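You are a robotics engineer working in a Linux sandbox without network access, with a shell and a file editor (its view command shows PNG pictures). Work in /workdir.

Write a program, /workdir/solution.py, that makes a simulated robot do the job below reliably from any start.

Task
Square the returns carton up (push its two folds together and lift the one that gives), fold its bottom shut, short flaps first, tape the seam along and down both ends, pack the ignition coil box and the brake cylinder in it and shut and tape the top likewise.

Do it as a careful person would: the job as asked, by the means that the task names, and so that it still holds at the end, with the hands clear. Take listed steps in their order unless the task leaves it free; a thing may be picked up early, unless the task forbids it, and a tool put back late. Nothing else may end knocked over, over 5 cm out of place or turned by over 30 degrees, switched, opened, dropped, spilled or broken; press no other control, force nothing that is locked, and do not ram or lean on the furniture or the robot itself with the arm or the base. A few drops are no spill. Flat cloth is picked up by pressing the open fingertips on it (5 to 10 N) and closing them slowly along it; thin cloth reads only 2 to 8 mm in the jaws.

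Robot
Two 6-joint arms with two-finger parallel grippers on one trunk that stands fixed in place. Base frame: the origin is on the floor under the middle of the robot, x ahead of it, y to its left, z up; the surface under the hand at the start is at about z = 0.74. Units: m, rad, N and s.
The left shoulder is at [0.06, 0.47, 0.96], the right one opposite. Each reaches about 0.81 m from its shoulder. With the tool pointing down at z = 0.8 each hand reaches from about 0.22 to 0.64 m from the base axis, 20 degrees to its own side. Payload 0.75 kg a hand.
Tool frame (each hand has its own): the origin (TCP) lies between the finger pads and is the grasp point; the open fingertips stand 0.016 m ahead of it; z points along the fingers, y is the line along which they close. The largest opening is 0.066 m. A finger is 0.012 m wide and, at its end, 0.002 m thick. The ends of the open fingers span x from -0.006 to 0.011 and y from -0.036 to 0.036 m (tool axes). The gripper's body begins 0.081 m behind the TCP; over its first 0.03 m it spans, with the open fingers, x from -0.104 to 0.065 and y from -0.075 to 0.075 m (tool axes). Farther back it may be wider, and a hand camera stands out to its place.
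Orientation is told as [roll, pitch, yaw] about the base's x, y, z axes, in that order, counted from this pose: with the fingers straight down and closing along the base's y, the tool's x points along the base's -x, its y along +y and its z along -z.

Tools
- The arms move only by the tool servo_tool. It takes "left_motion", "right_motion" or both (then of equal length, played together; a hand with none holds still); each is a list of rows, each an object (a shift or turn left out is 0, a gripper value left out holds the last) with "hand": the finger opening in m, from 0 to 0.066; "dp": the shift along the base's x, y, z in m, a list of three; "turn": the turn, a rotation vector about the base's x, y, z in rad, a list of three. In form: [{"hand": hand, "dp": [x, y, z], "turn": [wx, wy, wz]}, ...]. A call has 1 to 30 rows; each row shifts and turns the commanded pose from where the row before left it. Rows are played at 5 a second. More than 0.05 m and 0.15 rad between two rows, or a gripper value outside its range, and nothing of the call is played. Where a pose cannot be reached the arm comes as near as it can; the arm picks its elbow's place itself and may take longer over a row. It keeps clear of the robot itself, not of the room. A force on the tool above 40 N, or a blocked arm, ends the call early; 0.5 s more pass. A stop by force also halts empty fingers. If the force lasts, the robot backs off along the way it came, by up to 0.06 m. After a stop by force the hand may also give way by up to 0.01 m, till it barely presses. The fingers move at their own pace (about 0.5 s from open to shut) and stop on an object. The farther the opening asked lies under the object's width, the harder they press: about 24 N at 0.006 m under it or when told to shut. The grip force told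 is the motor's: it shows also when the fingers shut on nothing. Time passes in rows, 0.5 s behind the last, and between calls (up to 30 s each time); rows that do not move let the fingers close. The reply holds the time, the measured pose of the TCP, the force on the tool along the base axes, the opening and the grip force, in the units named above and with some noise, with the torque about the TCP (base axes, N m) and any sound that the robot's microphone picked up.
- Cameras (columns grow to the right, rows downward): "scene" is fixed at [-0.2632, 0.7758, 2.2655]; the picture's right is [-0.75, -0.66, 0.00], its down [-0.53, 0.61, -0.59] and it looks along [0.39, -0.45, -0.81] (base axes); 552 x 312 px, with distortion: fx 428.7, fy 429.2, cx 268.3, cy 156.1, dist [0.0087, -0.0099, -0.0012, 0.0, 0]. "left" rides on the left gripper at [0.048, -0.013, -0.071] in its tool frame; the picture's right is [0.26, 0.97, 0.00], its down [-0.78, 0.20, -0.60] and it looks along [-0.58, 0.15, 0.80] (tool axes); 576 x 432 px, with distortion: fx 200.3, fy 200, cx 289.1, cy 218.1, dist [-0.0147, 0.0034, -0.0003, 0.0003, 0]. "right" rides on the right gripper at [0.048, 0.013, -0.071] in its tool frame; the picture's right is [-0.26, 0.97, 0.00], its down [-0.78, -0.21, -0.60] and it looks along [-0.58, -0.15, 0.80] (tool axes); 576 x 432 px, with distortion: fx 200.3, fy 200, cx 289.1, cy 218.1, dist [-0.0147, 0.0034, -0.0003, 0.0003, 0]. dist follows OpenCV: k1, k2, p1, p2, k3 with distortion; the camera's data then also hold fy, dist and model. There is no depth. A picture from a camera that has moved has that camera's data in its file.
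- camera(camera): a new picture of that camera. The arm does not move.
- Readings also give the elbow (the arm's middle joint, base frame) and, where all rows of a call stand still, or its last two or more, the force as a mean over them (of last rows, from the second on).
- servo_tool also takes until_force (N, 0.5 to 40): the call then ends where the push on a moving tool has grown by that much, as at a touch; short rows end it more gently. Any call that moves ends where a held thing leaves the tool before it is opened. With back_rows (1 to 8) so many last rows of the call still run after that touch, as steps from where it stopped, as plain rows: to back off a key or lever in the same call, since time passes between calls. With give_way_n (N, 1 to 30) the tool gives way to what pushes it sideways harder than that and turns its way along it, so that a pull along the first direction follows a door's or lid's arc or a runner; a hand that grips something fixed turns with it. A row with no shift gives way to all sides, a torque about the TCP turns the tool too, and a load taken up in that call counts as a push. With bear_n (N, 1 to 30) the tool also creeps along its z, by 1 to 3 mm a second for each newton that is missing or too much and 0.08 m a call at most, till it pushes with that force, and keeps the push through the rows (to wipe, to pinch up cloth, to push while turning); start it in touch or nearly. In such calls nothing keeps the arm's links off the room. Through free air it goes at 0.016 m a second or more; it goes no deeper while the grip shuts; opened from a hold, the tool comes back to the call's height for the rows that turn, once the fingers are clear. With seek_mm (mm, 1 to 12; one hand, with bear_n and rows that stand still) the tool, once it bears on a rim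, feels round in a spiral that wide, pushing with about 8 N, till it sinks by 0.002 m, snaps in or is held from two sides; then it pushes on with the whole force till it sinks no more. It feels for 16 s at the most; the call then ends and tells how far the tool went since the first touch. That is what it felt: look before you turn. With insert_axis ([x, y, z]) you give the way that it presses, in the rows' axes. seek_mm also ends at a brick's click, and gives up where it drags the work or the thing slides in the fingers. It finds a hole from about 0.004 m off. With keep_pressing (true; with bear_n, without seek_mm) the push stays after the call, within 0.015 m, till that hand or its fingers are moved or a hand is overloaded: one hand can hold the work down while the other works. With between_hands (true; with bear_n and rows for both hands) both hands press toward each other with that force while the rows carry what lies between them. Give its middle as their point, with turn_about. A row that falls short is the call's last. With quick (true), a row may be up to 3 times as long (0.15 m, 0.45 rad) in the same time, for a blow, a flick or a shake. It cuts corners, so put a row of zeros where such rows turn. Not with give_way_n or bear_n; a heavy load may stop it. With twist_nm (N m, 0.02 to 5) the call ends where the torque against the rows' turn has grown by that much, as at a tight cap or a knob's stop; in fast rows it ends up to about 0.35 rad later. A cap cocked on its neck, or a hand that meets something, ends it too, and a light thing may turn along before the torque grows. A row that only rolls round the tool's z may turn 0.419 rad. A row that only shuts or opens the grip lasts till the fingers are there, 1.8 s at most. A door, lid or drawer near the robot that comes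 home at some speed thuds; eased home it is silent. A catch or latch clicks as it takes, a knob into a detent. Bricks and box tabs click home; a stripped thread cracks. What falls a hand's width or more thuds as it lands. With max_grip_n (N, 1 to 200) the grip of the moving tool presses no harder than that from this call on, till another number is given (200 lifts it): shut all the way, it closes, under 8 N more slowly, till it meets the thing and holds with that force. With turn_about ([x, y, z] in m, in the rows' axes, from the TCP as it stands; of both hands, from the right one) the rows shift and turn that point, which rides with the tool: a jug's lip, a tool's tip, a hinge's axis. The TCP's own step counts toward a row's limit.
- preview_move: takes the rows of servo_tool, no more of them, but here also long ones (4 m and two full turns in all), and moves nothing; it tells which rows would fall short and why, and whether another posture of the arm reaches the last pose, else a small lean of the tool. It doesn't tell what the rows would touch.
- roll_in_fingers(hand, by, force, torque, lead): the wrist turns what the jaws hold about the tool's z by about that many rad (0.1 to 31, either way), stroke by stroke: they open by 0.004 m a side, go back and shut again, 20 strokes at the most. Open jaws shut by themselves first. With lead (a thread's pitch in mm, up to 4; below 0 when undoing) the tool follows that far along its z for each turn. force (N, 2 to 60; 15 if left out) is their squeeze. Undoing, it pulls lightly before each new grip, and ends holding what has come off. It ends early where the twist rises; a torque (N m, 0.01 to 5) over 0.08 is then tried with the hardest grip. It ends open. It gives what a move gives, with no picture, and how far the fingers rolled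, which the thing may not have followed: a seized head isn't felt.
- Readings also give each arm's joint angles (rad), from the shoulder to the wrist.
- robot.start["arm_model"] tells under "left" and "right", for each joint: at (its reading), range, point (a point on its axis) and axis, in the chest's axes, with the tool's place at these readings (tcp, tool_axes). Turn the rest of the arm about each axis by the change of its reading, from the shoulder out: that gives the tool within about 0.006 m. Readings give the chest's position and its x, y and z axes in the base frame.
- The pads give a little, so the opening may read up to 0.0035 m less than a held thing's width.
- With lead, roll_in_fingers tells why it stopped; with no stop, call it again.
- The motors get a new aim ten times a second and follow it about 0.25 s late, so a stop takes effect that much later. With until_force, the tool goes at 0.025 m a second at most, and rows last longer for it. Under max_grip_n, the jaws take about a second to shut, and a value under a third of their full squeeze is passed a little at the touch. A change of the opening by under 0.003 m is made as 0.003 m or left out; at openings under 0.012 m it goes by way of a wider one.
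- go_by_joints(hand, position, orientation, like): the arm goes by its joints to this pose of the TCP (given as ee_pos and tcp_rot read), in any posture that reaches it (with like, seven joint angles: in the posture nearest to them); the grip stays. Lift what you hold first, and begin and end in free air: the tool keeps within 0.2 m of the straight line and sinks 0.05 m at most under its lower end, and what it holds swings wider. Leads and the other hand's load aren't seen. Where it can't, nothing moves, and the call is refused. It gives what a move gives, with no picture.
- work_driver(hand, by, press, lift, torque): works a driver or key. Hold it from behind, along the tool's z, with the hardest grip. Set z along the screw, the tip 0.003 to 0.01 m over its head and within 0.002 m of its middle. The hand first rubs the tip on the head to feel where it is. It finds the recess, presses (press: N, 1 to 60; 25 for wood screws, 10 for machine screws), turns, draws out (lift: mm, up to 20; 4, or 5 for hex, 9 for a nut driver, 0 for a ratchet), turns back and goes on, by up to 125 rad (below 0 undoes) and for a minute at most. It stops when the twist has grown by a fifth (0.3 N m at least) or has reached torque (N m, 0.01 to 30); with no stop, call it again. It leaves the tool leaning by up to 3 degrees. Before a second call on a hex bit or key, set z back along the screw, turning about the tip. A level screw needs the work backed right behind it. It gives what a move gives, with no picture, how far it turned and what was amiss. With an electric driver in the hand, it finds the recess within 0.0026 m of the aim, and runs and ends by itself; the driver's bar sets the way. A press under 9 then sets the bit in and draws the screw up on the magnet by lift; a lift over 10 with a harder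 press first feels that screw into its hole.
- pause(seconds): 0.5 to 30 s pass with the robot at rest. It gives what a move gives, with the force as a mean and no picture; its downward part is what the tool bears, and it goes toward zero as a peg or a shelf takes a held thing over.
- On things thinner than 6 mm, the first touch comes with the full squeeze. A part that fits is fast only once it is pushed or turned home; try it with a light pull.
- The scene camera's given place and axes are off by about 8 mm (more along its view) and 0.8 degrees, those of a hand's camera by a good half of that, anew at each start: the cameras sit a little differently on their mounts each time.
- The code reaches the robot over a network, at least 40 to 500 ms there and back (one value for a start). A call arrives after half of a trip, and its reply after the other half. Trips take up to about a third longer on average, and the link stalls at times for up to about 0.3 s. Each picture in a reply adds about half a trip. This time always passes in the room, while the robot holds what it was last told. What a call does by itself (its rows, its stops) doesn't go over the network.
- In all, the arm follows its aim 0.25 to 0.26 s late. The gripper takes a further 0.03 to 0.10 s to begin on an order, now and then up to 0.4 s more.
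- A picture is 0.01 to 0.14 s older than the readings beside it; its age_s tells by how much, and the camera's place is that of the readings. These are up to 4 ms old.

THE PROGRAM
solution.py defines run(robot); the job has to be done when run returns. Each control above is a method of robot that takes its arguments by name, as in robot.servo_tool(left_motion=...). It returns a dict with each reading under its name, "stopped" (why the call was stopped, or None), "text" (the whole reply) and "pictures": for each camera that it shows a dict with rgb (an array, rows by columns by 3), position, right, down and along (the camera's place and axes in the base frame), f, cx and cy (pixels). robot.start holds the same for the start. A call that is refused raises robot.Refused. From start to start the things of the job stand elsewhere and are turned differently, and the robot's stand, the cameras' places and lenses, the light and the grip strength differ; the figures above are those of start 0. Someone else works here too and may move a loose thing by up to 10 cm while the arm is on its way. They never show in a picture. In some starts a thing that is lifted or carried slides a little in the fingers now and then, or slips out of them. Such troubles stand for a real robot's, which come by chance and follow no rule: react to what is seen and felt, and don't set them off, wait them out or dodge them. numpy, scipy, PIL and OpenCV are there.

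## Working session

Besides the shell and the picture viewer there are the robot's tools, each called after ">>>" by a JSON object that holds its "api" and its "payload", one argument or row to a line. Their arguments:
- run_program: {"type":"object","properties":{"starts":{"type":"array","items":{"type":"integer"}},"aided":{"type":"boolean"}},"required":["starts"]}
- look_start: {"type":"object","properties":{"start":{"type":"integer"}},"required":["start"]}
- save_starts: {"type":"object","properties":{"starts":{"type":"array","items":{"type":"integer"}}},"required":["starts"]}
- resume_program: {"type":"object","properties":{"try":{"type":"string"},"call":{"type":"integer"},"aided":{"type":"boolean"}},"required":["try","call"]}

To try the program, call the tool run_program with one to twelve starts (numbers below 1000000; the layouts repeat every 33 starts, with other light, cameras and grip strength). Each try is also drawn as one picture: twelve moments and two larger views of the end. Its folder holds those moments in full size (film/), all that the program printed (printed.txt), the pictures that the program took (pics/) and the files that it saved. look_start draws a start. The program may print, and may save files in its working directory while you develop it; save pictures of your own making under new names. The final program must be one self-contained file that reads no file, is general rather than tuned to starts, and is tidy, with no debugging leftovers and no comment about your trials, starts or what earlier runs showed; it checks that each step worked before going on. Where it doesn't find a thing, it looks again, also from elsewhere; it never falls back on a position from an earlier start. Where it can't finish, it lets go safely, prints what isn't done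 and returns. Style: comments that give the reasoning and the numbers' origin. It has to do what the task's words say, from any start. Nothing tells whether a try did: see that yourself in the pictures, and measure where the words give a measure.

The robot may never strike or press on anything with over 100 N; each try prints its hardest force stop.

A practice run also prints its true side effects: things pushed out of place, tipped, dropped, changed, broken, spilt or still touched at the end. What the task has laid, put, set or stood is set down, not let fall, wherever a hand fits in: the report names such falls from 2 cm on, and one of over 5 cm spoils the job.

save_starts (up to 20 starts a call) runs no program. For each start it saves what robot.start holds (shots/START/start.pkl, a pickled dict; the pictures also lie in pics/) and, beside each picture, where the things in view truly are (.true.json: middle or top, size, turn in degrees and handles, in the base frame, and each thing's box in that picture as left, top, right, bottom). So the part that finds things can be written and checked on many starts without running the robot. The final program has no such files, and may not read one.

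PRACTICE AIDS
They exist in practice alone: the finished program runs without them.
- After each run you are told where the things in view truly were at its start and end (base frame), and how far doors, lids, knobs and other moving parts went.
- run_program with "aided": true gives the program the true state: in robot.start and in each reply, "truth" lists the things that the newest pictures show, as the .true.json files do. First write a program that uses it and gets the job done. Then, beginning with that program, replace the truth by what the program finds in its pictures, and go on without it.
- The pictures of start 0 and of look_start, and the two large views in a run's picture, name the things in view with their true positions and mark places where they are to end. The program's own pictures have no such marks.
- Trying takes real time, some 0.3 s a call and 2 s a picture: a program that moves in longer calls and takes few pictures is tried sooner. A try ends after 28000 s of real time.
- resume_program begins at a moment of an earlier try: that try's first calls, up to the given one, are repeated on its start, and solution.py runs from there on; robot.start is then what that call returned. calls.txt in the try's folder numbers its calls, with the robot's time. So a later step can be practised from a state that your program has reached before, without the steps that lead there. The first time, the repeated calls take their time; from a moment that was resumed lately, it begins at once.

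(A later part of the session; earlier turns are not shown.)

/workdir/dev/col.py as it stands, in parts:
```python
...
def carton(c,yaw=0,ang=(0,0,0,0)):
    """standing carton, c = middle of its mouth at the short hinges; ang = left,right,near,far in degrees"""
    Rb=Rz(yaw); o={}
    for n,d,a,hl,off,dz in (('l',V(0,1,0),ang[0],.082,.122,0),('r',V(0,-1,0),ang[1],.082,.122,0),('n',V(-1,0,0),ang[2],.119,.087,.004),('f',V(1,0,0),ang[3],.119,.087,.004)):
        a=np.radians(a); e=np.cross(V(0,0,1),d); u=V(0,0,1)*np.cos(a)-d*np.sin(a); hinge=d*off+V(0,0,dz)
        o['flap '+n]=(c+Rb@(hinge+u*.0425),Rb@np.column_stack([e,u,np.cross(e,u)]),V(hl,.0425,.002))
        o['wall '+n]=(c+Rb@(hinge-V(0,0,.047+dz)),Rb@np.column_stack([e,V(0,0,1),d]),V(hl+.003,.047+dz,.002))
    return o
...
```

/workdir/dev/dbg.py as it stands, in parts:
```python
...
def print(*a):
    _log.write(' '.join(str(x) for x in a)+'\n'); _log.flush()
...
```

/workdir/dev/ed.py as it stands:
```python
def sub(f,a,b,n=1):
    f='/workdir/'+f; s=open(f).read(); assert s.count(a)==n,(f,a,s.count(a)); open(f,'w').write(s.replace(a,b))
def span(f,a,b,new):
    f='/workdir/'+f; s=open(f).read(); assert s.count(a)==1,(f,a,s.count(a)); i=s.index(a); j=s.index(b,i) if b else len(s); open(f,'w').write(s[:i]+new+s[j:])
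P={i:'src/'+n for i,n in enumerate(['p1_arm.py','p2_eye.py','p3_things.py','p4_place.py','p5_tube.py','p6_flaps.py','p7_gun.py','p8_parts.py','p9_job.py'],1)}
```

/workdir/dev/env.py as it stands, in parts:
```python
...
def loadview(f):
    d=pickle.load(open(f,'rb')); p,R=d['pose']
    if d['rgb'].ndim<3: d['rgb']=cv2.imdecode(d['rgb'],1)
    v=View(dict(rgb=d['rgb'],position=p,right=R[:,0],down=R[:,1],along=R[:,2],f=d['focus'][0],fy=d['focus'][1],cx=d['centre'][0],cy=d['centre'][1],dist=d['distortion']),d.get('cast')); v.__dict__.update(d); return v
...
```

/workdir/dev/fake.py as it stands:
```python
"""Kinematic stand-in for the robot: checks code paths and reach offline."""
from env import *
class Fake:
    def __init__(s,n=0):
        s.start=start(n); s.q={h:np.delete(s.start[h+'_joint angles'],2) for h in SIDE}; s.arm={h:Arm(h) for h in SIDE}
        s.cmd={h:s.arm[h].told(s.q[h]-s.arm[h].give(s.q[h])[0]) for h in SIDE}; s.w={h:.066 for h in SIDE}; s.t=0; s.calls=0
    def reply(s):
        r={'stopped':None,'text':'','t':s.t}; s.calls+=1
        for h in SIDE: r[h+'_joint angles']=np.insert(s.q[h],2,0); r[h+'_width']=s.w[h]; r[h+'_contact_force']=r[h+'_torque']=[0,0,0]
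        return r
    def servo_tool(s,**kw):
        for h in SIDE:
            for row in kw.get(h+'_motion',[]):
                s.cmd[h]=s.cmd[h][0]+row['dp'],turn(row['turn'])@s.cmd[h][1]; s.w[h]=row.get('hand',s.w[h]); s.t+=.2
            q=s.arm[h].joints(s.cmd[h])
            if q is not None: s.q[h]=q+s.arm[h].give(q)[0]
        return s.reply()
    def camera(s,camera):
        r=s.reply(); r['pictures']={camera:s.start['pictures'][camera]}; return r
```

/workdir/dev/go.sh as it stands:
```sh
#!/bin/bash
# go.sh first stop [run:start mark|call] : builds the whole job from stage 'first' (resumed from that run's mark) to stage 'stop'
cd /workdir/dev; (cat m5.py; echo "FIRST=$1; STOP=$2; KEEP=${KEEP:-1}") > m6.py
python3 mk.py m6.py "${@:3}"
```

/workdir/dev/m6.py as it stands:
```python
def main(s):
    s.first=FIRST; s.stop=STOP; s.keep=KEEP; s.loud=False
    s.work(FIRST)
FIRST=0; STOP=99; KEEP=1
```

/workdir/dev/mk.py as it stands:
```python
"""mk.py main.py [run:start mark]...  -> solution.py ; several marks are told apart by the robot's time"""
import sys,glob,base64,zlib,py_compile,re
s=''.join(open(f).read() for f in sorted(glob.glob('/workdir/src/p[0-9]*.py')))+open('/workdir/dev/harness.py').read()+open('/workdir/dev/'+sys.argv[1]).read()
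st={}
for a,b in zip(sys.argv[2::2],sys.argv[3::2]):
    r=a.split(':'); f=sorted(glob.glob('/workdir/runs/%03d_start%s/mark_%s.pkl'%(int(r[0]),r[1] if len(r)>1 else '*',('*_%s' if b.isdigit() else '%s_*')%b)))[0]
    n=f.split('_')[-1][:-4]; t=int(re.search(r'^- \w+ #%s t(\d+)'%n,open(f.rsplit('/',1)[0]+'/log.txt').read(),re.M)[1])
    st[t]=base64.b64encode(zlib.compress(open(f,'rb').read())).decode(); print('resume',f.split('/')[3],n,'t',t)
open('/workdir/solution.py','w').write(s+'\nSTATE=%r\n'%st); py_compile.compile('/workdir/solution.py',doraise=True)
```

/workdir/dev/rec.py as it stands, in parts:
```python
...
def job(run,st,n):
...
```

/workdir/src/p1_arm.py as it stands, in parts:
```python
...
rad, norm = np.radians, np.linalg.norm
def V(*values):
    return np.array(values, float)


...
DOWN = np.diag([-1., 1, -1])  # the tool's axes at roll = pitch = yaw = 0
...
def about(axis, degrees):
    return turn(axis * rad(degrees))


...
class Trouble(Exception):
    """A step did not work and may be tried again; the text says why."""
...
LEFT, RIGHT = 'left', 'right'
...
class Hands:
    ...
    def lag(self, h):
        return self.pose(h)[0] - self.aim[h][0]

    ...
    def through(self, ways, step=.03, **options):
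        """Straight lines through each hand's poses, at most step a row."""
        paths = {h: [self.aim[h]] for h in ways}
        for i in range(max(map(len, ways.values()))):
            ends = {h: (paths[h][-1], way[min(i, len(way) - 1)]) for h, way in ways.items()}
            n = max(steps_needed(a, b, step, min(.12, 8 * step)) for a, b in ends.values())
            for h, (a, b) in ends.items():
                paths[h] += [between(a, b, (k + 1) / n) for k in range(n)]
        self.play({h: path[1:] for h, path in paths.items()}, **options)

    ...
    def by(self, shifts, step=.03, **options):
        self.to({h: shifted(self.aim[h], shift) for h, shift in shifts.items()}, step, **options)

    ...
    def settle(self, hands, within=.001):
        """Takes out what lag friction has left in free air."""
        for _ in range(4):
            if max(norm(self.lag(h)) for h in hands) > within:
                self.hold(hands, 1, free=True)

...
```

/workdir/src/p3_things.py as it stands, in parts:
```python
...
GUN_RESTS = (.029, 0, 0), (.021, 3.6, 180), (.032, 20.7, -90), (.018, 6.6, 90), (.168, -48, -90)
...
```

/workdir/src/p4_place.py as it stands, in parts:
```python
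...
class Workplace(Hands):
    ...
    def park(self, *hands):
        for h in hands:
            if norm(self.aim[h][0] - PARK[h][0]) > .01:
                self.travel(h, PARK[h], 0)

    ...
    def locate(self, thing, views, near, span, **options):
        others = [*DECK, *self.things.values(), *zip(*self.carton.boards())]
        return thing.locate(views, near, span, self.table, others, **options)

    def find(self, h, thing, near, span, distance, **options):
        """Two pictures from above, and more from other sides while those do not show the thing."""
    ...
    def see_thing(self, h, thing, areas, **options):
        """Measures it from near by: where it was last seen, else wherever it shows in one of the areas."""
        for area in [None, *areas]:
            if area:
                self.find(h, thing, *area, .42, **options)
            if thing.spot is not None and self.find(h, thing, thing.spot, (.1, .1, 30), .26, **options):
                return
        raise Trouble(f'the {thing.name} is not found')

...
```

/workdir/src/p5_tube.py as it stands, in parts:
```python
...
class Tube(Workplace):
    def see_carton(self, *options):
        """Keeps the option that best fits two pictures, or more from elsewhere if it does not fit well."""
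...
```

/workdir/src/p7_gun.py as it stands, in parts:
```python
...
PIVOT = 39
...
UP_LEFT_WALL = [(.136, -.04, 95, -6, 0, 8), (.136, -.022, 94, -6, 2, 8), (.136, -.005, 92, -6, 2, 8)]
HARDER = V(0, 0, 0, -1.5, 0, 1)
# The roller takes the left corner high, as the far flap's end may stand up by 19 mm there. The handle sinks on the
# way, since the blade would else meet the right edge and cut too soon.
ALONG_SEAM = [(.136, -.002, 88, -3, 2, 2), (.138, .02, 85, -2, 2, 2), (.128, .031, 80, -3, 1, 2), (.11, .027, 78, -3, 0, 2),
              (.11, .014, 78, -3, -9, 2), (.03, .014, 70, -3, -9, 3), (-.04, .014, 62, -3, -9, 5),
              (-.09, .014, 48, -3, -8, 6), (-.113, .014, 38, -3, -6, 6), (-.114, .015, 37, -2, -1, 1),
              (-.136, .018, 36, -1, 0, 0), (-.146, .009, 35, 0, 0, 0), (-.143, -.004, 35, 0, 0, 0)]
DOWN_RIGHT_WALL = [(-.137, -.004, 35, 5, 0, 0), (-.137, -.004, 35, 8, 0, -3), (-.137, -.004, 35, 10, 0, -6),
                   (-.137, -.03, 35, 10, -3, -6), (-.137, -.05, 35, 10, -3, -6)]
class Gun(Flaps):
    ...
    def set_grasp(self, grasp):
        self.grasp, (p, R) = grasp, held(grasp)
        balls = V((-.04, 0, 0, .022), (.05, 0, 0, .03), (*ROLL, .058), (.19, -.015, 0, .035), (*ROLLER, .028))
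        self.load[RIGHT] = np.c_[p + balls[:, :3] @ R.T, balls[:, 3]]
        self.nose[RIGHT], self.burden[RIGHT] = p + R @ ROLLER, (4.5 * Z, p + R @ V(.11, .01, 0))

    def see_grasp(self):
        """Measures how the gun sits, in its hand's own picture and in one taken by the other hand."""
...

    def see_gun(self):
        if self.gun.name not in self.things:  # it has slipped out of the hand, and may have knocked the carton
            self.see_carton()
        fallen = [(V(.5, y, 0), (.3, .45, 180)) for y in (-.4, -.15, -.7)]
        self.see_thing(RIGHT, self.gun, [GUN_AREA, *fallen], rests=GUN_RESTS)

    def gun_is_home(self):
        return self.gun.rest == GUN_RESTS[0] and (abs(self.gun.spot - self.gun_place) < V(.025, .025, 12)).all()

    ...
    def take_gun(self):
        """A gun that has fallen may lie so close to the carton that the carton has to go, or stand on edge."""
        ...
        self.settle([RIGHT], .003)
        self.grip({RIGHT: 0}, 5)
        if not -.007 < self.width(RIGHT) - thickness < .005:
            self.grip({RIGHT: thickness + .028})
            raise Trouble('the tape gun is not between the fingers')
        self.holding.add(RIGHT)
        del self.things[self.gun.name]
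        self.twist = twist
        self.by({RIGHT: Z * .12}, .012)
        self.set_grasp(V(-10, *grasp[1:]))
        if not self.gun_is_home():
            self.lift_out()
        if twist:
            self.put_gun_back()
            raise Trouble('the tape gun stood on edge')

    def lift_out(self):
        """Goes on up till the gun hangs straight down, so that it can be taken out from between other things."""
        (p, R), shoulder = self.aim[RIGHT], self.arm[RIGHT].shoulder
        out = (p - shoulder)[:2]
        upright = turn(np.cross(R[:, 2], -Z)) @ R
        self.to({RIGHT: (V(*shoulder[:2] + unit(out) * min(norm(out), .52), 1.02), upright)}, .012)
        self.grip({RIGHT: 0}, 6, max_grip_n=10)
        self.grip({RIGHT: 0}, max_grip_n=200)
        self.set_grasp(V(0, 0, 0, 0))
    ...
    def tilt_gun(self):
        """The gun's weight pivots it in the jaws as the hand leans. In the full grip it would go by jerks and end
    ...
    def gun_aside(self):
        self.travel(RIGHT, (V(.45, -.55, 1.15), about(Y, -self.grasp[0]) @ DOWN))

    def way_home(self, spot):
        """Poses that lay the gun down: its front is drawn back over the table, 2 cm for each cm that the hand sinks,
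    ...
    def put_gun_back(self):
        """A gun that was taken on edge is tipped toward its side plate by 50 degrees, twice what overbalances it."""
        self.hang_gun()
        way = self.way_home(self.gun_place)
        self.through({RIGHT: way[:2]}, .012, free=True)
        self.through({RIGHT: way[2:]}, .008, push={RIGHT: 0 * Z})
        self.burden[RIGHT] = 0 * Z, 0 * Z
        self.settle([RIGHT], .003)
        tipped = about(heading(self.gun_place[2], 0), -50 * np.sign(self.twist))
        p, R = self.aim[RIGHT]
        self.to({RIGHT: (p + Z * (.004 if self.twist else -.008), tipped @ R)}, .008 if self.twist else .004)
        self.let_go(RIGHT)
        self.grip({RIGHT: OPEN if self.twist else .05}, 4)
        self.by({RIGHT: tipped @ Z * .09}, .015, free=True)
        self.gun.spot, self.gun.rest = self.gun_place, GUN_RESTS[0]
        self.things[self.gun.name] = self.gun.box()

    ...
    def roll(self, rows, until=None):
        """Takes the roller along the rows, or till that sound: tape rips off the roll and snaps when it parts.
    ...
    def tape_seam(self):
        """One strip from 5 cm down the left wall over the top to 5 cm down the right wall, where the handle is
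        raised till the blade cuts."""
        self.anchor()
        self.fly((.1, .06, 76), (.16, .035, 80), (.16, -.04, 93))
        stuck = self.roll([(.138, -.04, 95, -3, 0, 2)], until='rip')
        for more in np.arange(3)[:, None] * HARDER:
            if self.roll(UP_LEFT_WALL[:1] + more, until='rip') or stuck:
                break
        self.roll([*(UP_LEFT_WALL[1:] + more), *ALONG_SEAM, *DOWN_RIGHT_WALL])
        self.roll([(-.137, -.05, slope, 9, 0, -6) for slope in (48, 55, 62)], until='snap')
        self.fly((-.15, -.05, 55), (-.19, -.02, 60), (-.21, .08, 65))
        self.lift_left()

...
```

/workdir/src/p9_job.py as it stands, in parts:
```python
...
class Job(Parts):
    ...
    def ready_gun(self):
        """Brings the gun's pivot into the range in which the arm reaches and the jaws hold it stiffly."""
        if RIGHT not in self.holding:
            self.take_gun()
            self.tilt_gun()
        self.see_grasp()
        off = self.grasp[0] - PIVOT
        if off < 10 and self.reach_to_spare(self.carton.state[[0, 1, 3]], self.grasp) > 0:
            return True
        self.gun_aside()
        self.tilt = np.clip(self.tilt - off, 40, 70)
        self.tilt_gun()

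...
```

```bash
cd /workdir/dev; grep -h -B1 'put_gun_back>settle' ../runs/10[145]_start*/loud.txt | grep -E '>put_gun_back R\([0-9]*,-[0-9]*,[78]' | grep -o ' e[-0-9,]*' | tr -d ' e' | awk -F, '{print int(sqrt($1*$1+$2*$2+$3*$3))}' | sort -n | uniq -c | tr '\n' ';'; python3 - <<'E'
from ed import *
sub(P[7],"(-.146, .009, 35, 0, 0, 0), (-.143, -.004, 35, 0, 0, 0)]","(-.15, .008, 35, 0, 0, 0), (-.148, -.007, 35, 0, 0, 0)]")
sub(P[7],"[(-.137, -.004, 35, 5, 0, 0), (-.137, -.004, 35, 8, 0, -3), (-.137, -.004, 35, 10, 0, -6),","[(-.137, -.007, 35, 5, 0, 0), (-.137, -.007, 35, 8, 0, -3), (-.137, -.007, 35, 10, 0, -6),")
sub(P[7],"way, since the blade would else meet the right edge and cut too soon.","way, since the blade would else meet the right edge and cut too soon. It rounds that edge widely, or the corner of\n# the side plate, which sticks out as far as the roller, would catch on it.")
sub(P[7],"HARDER = V(0, 0, 0, -1.5, 0, 1)","HARDER, HIGHER = V(0, 0, 0, -1.2, 0, .8), V(0, .004, 0, 0, 0, 0)")
span(P[7],"        for more in np.arange(3)[:, None] * HARDER:","        self.roll([(-.137, -.05, slope","""        for more in range(3):
            if self.roll(UP_LEFT_WALL[:1] + more * (HARDER + HIGHER), until='rip') or stuck:
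                break
        self.roll([*(UP_LEFT_WALL[1:] + more * HARDER), *ALONG_SEAM, *DOWN_RIGHT_WALL])
""")
sub(P[7],"raised till the blade cuts.\"\"\"","raised till the blade cuts. Till the tape is heard to take, the roller begins harder and higher up.\"\"\"")
span(P[7],"    def see_gun(self):","    def gun_is_home","""    def see_gun(self):
        if self.gun.name not in self.things:  # it has slipped out of the hand, and may have knocked the carton
            self.see_carton()
        self.see_thing(RIGHT, self.gun, [(V(.5, y, 0), (.3, .45, 180)) for y in (-.65, -.4, -.15)], rests=GUN_RESTS)

""")
sub(P[4],"self.find(h, thing, thing.spot, (.1, .1, 30), .26, **options)","self.find(h, thing, thing.spot, (.1, .1, areas[0][1][2]), .26, **options)")
sub(P[4],'where it was last seen, else wherever it shows in one of the areas."""','where it was last seen, however it is turned now, else wherever it shows in one\n        of the areas."""')
sub(P[7],"""        self.by({RIGHT: Z * .12}, .012)
        self.set_grasp(V(-10, *grasp[1:]))
        if not self.gun_is_home():
            self.lift_out()
        if twist:
            self.put_gun_back()
            raise Trouble('the tape gun stood on edge')
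""","""        self.set_grasp(V(-10, *grasp[1:]))
        self.by({RIGHT: Z * .12}, .012)
        if not self.gun_is_home():
            self.lift_out()

    def fetch_gun(self):
        \"\"\"Does what is still to be done till the gun is in the hand and pivoted.\"\"\"
        if RIGHT not in self.holding:
            self.take_gun()
        if self.twist:
            self.put_gun_back()
            raise Trouble('the tape gun stood on edge')
        if self.grasp[0] < PIVOT / 2:
            self.tilt_gun()
""")
sub(P[7],"about(Y, -self.grasp[0]) @ DOWN))\n\n    def way_home","about(Y, -max(self.grasp[0], 30)) @ DOWN))\n\n    def way_home")
sub(P[7],"""        self.burden[RIGHT] = 0 * Z, 0 * Z
        self.settle([RIGHT], .003)
""","""        if norm(self.lag(RIGHT)) > .02:
            raise Trouble('the tape gun jams on the table')
        self.burden[RIGHT] = 0 * Z, 0 * Z
        self.settle([RIGHT], .003)
""")
sub(P[9],"""        if RIGHT not in self.holding:
            self.take_gun()
            self.tilt_gun()
        self.see_grasp()""","""        self.fetch_gun()
        self.see_grasp()""")
sub(P[9],"""            self.take_gun()
            self.tilt_gun()
        self.park(LEFT)""","""            self.fetch_gun()
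        self.park(LEFT)""")
sub(P[1],'''        """Straight lines through each hand's poses, at most step a row."""
        paths = {h: [self.aim[h]] for h in ways}
''','''        """Straight lines through each hand's poses, at most step a row, and less if an arm sets out near the end
        of its strength."""
        paths = {h: [self.aim[h]] for h in ways}
        strain = max(self.arm[h].strain(self.q[h], self.burden[h][0][2]) for h in ways)
        step = min(step, np.interp(strain, (1.3, 1.4), (.03, .004)))
''')
E
cat > t_g.py <<'E'
from rec import *
s=job(105,29,488)
vs=[loadview('../runs/105_start29/view%d.pkl'%n) for n in (500,502)]
s.things.pop('tape gun',None)
t=time.time(); q=s.locate(s.gun,vs,V(.408,-.784,36),(.1,.1,180),rests=GUN_RESTS); print(q,s.gun.spot,s.gun.rest,time.time()-t)
print(vs[0].T.get('red tape gun'))
import glob
print(sorted(int(f.split('view')[-1][:-4]) for f in glob.glob('../runs/105_start29/view4[89]*')))
E
python3 t_g.py; grep -B2 -A3 'find tape gun' ../runs/105_start29/log.txt | sed -n 1,8p | cut -c1-120
```

```text
     10 3;     13 4;     12 5;     12 6;      4 7;      3 8;      2 9;      1 10;      1 11;      1 27;0.3469816775790184 [ 0.3638 -0.707  -1.3862] (0.029, 0, 0) 6.874460458755493
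{'name': 'red tape gun', 'centre': [0.469, -0.655, 0.769], 'size': [0.307, 0.125, 0.058], 'yaw': -62.0, 'tilt': 0, 'foot_top_z': [0.74, 0.798], 'handles': [[0.409, -0.581, 0.769]]}
[490, 492, 496, 498]
   model  c(320,-190,873) y12.6 W90.2 [ 0  0  0  0 53 94 54 92] | true c(316,-189,876) y12.6 W89.5 b:l94,r96,f54,b54 t:l
  gap [1.67, 2.38]
  find tape gun [ 0.5203 -0.7035  6.0671] 0 0.8
  still there tape gun 0.83 2545
  see_grasp [41.7 -7.1 -6.5  1.2] 0.71
   gun   p38.6 s-0.1 tip 3,-4,7 w21.7 roller -10,-72,115 th73
--
- return_gun #369 t788
```

```bash
cd /workdir/dev; python3 - <<'E'
from ed import *
span(P[7],"    def see_gun(self):","        self.see_thing(RIGHT, self.gun","""    def see_gun(self):
        \"\"\"A gun that has slipped out of the hand may lie anywhere, and may have knocked the carton.\"\"\"
        fallen = self.gun.name not in self.things
        if fallen:
            self.see_carton()
        if fallen or self.gun_place is not None and not self.gun_is_home():
            self.gun.spot = None
""")
E
cat > t_g.py <<'E'
from rec import *
s=job(105,29,488)
s.things.pop('tape gun',None)
for ns in (496,498),(500,502):
  vs=[loadview('../runs/105_start29/view%d.pkl'%n) for n in ns]
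  for near,span in ((V(.5,-.65,0),(.3,.45,180)),(V(.41,-.58,-62),(.1,.1,180))):
    t=time.time(); q=s.locate(s.gun,vs,near,span,rests=GUN_RESTS); print(q,s.gun.spot,s.gun.rest,time.time()-t)
E
python3 t_g.py
```

```text
0.8856990373011584 [  0.4111  -0.582  -61.6946] (0.029, 0, 0) 5.959672927856445
0.8662108149724207 [  0.4314  -0.5678 -72.4016] (0.029, 0, 0) 6.771407127380371
0.8513761796029868 [  0.4087  -0.5816 -61.15  ] (0.029, 0, 0) 7.687151670455933
0.849025644734763 [  0.4093  -0.581  -61.5083] (0.029, 0, 0) 6.4351537227630615
```

```bash
cd /workdir/dev; ./go.sh 0 99; python3 dry.py 400 | grep -E 'TROUBLE|Error|calls|Stopped'; df -h /workdir | tail -1; du -sh ../runs | tail -1
```

```text
 748 calls
/dev/vda        252G   14G   68G  18% /
12G	../runs
```

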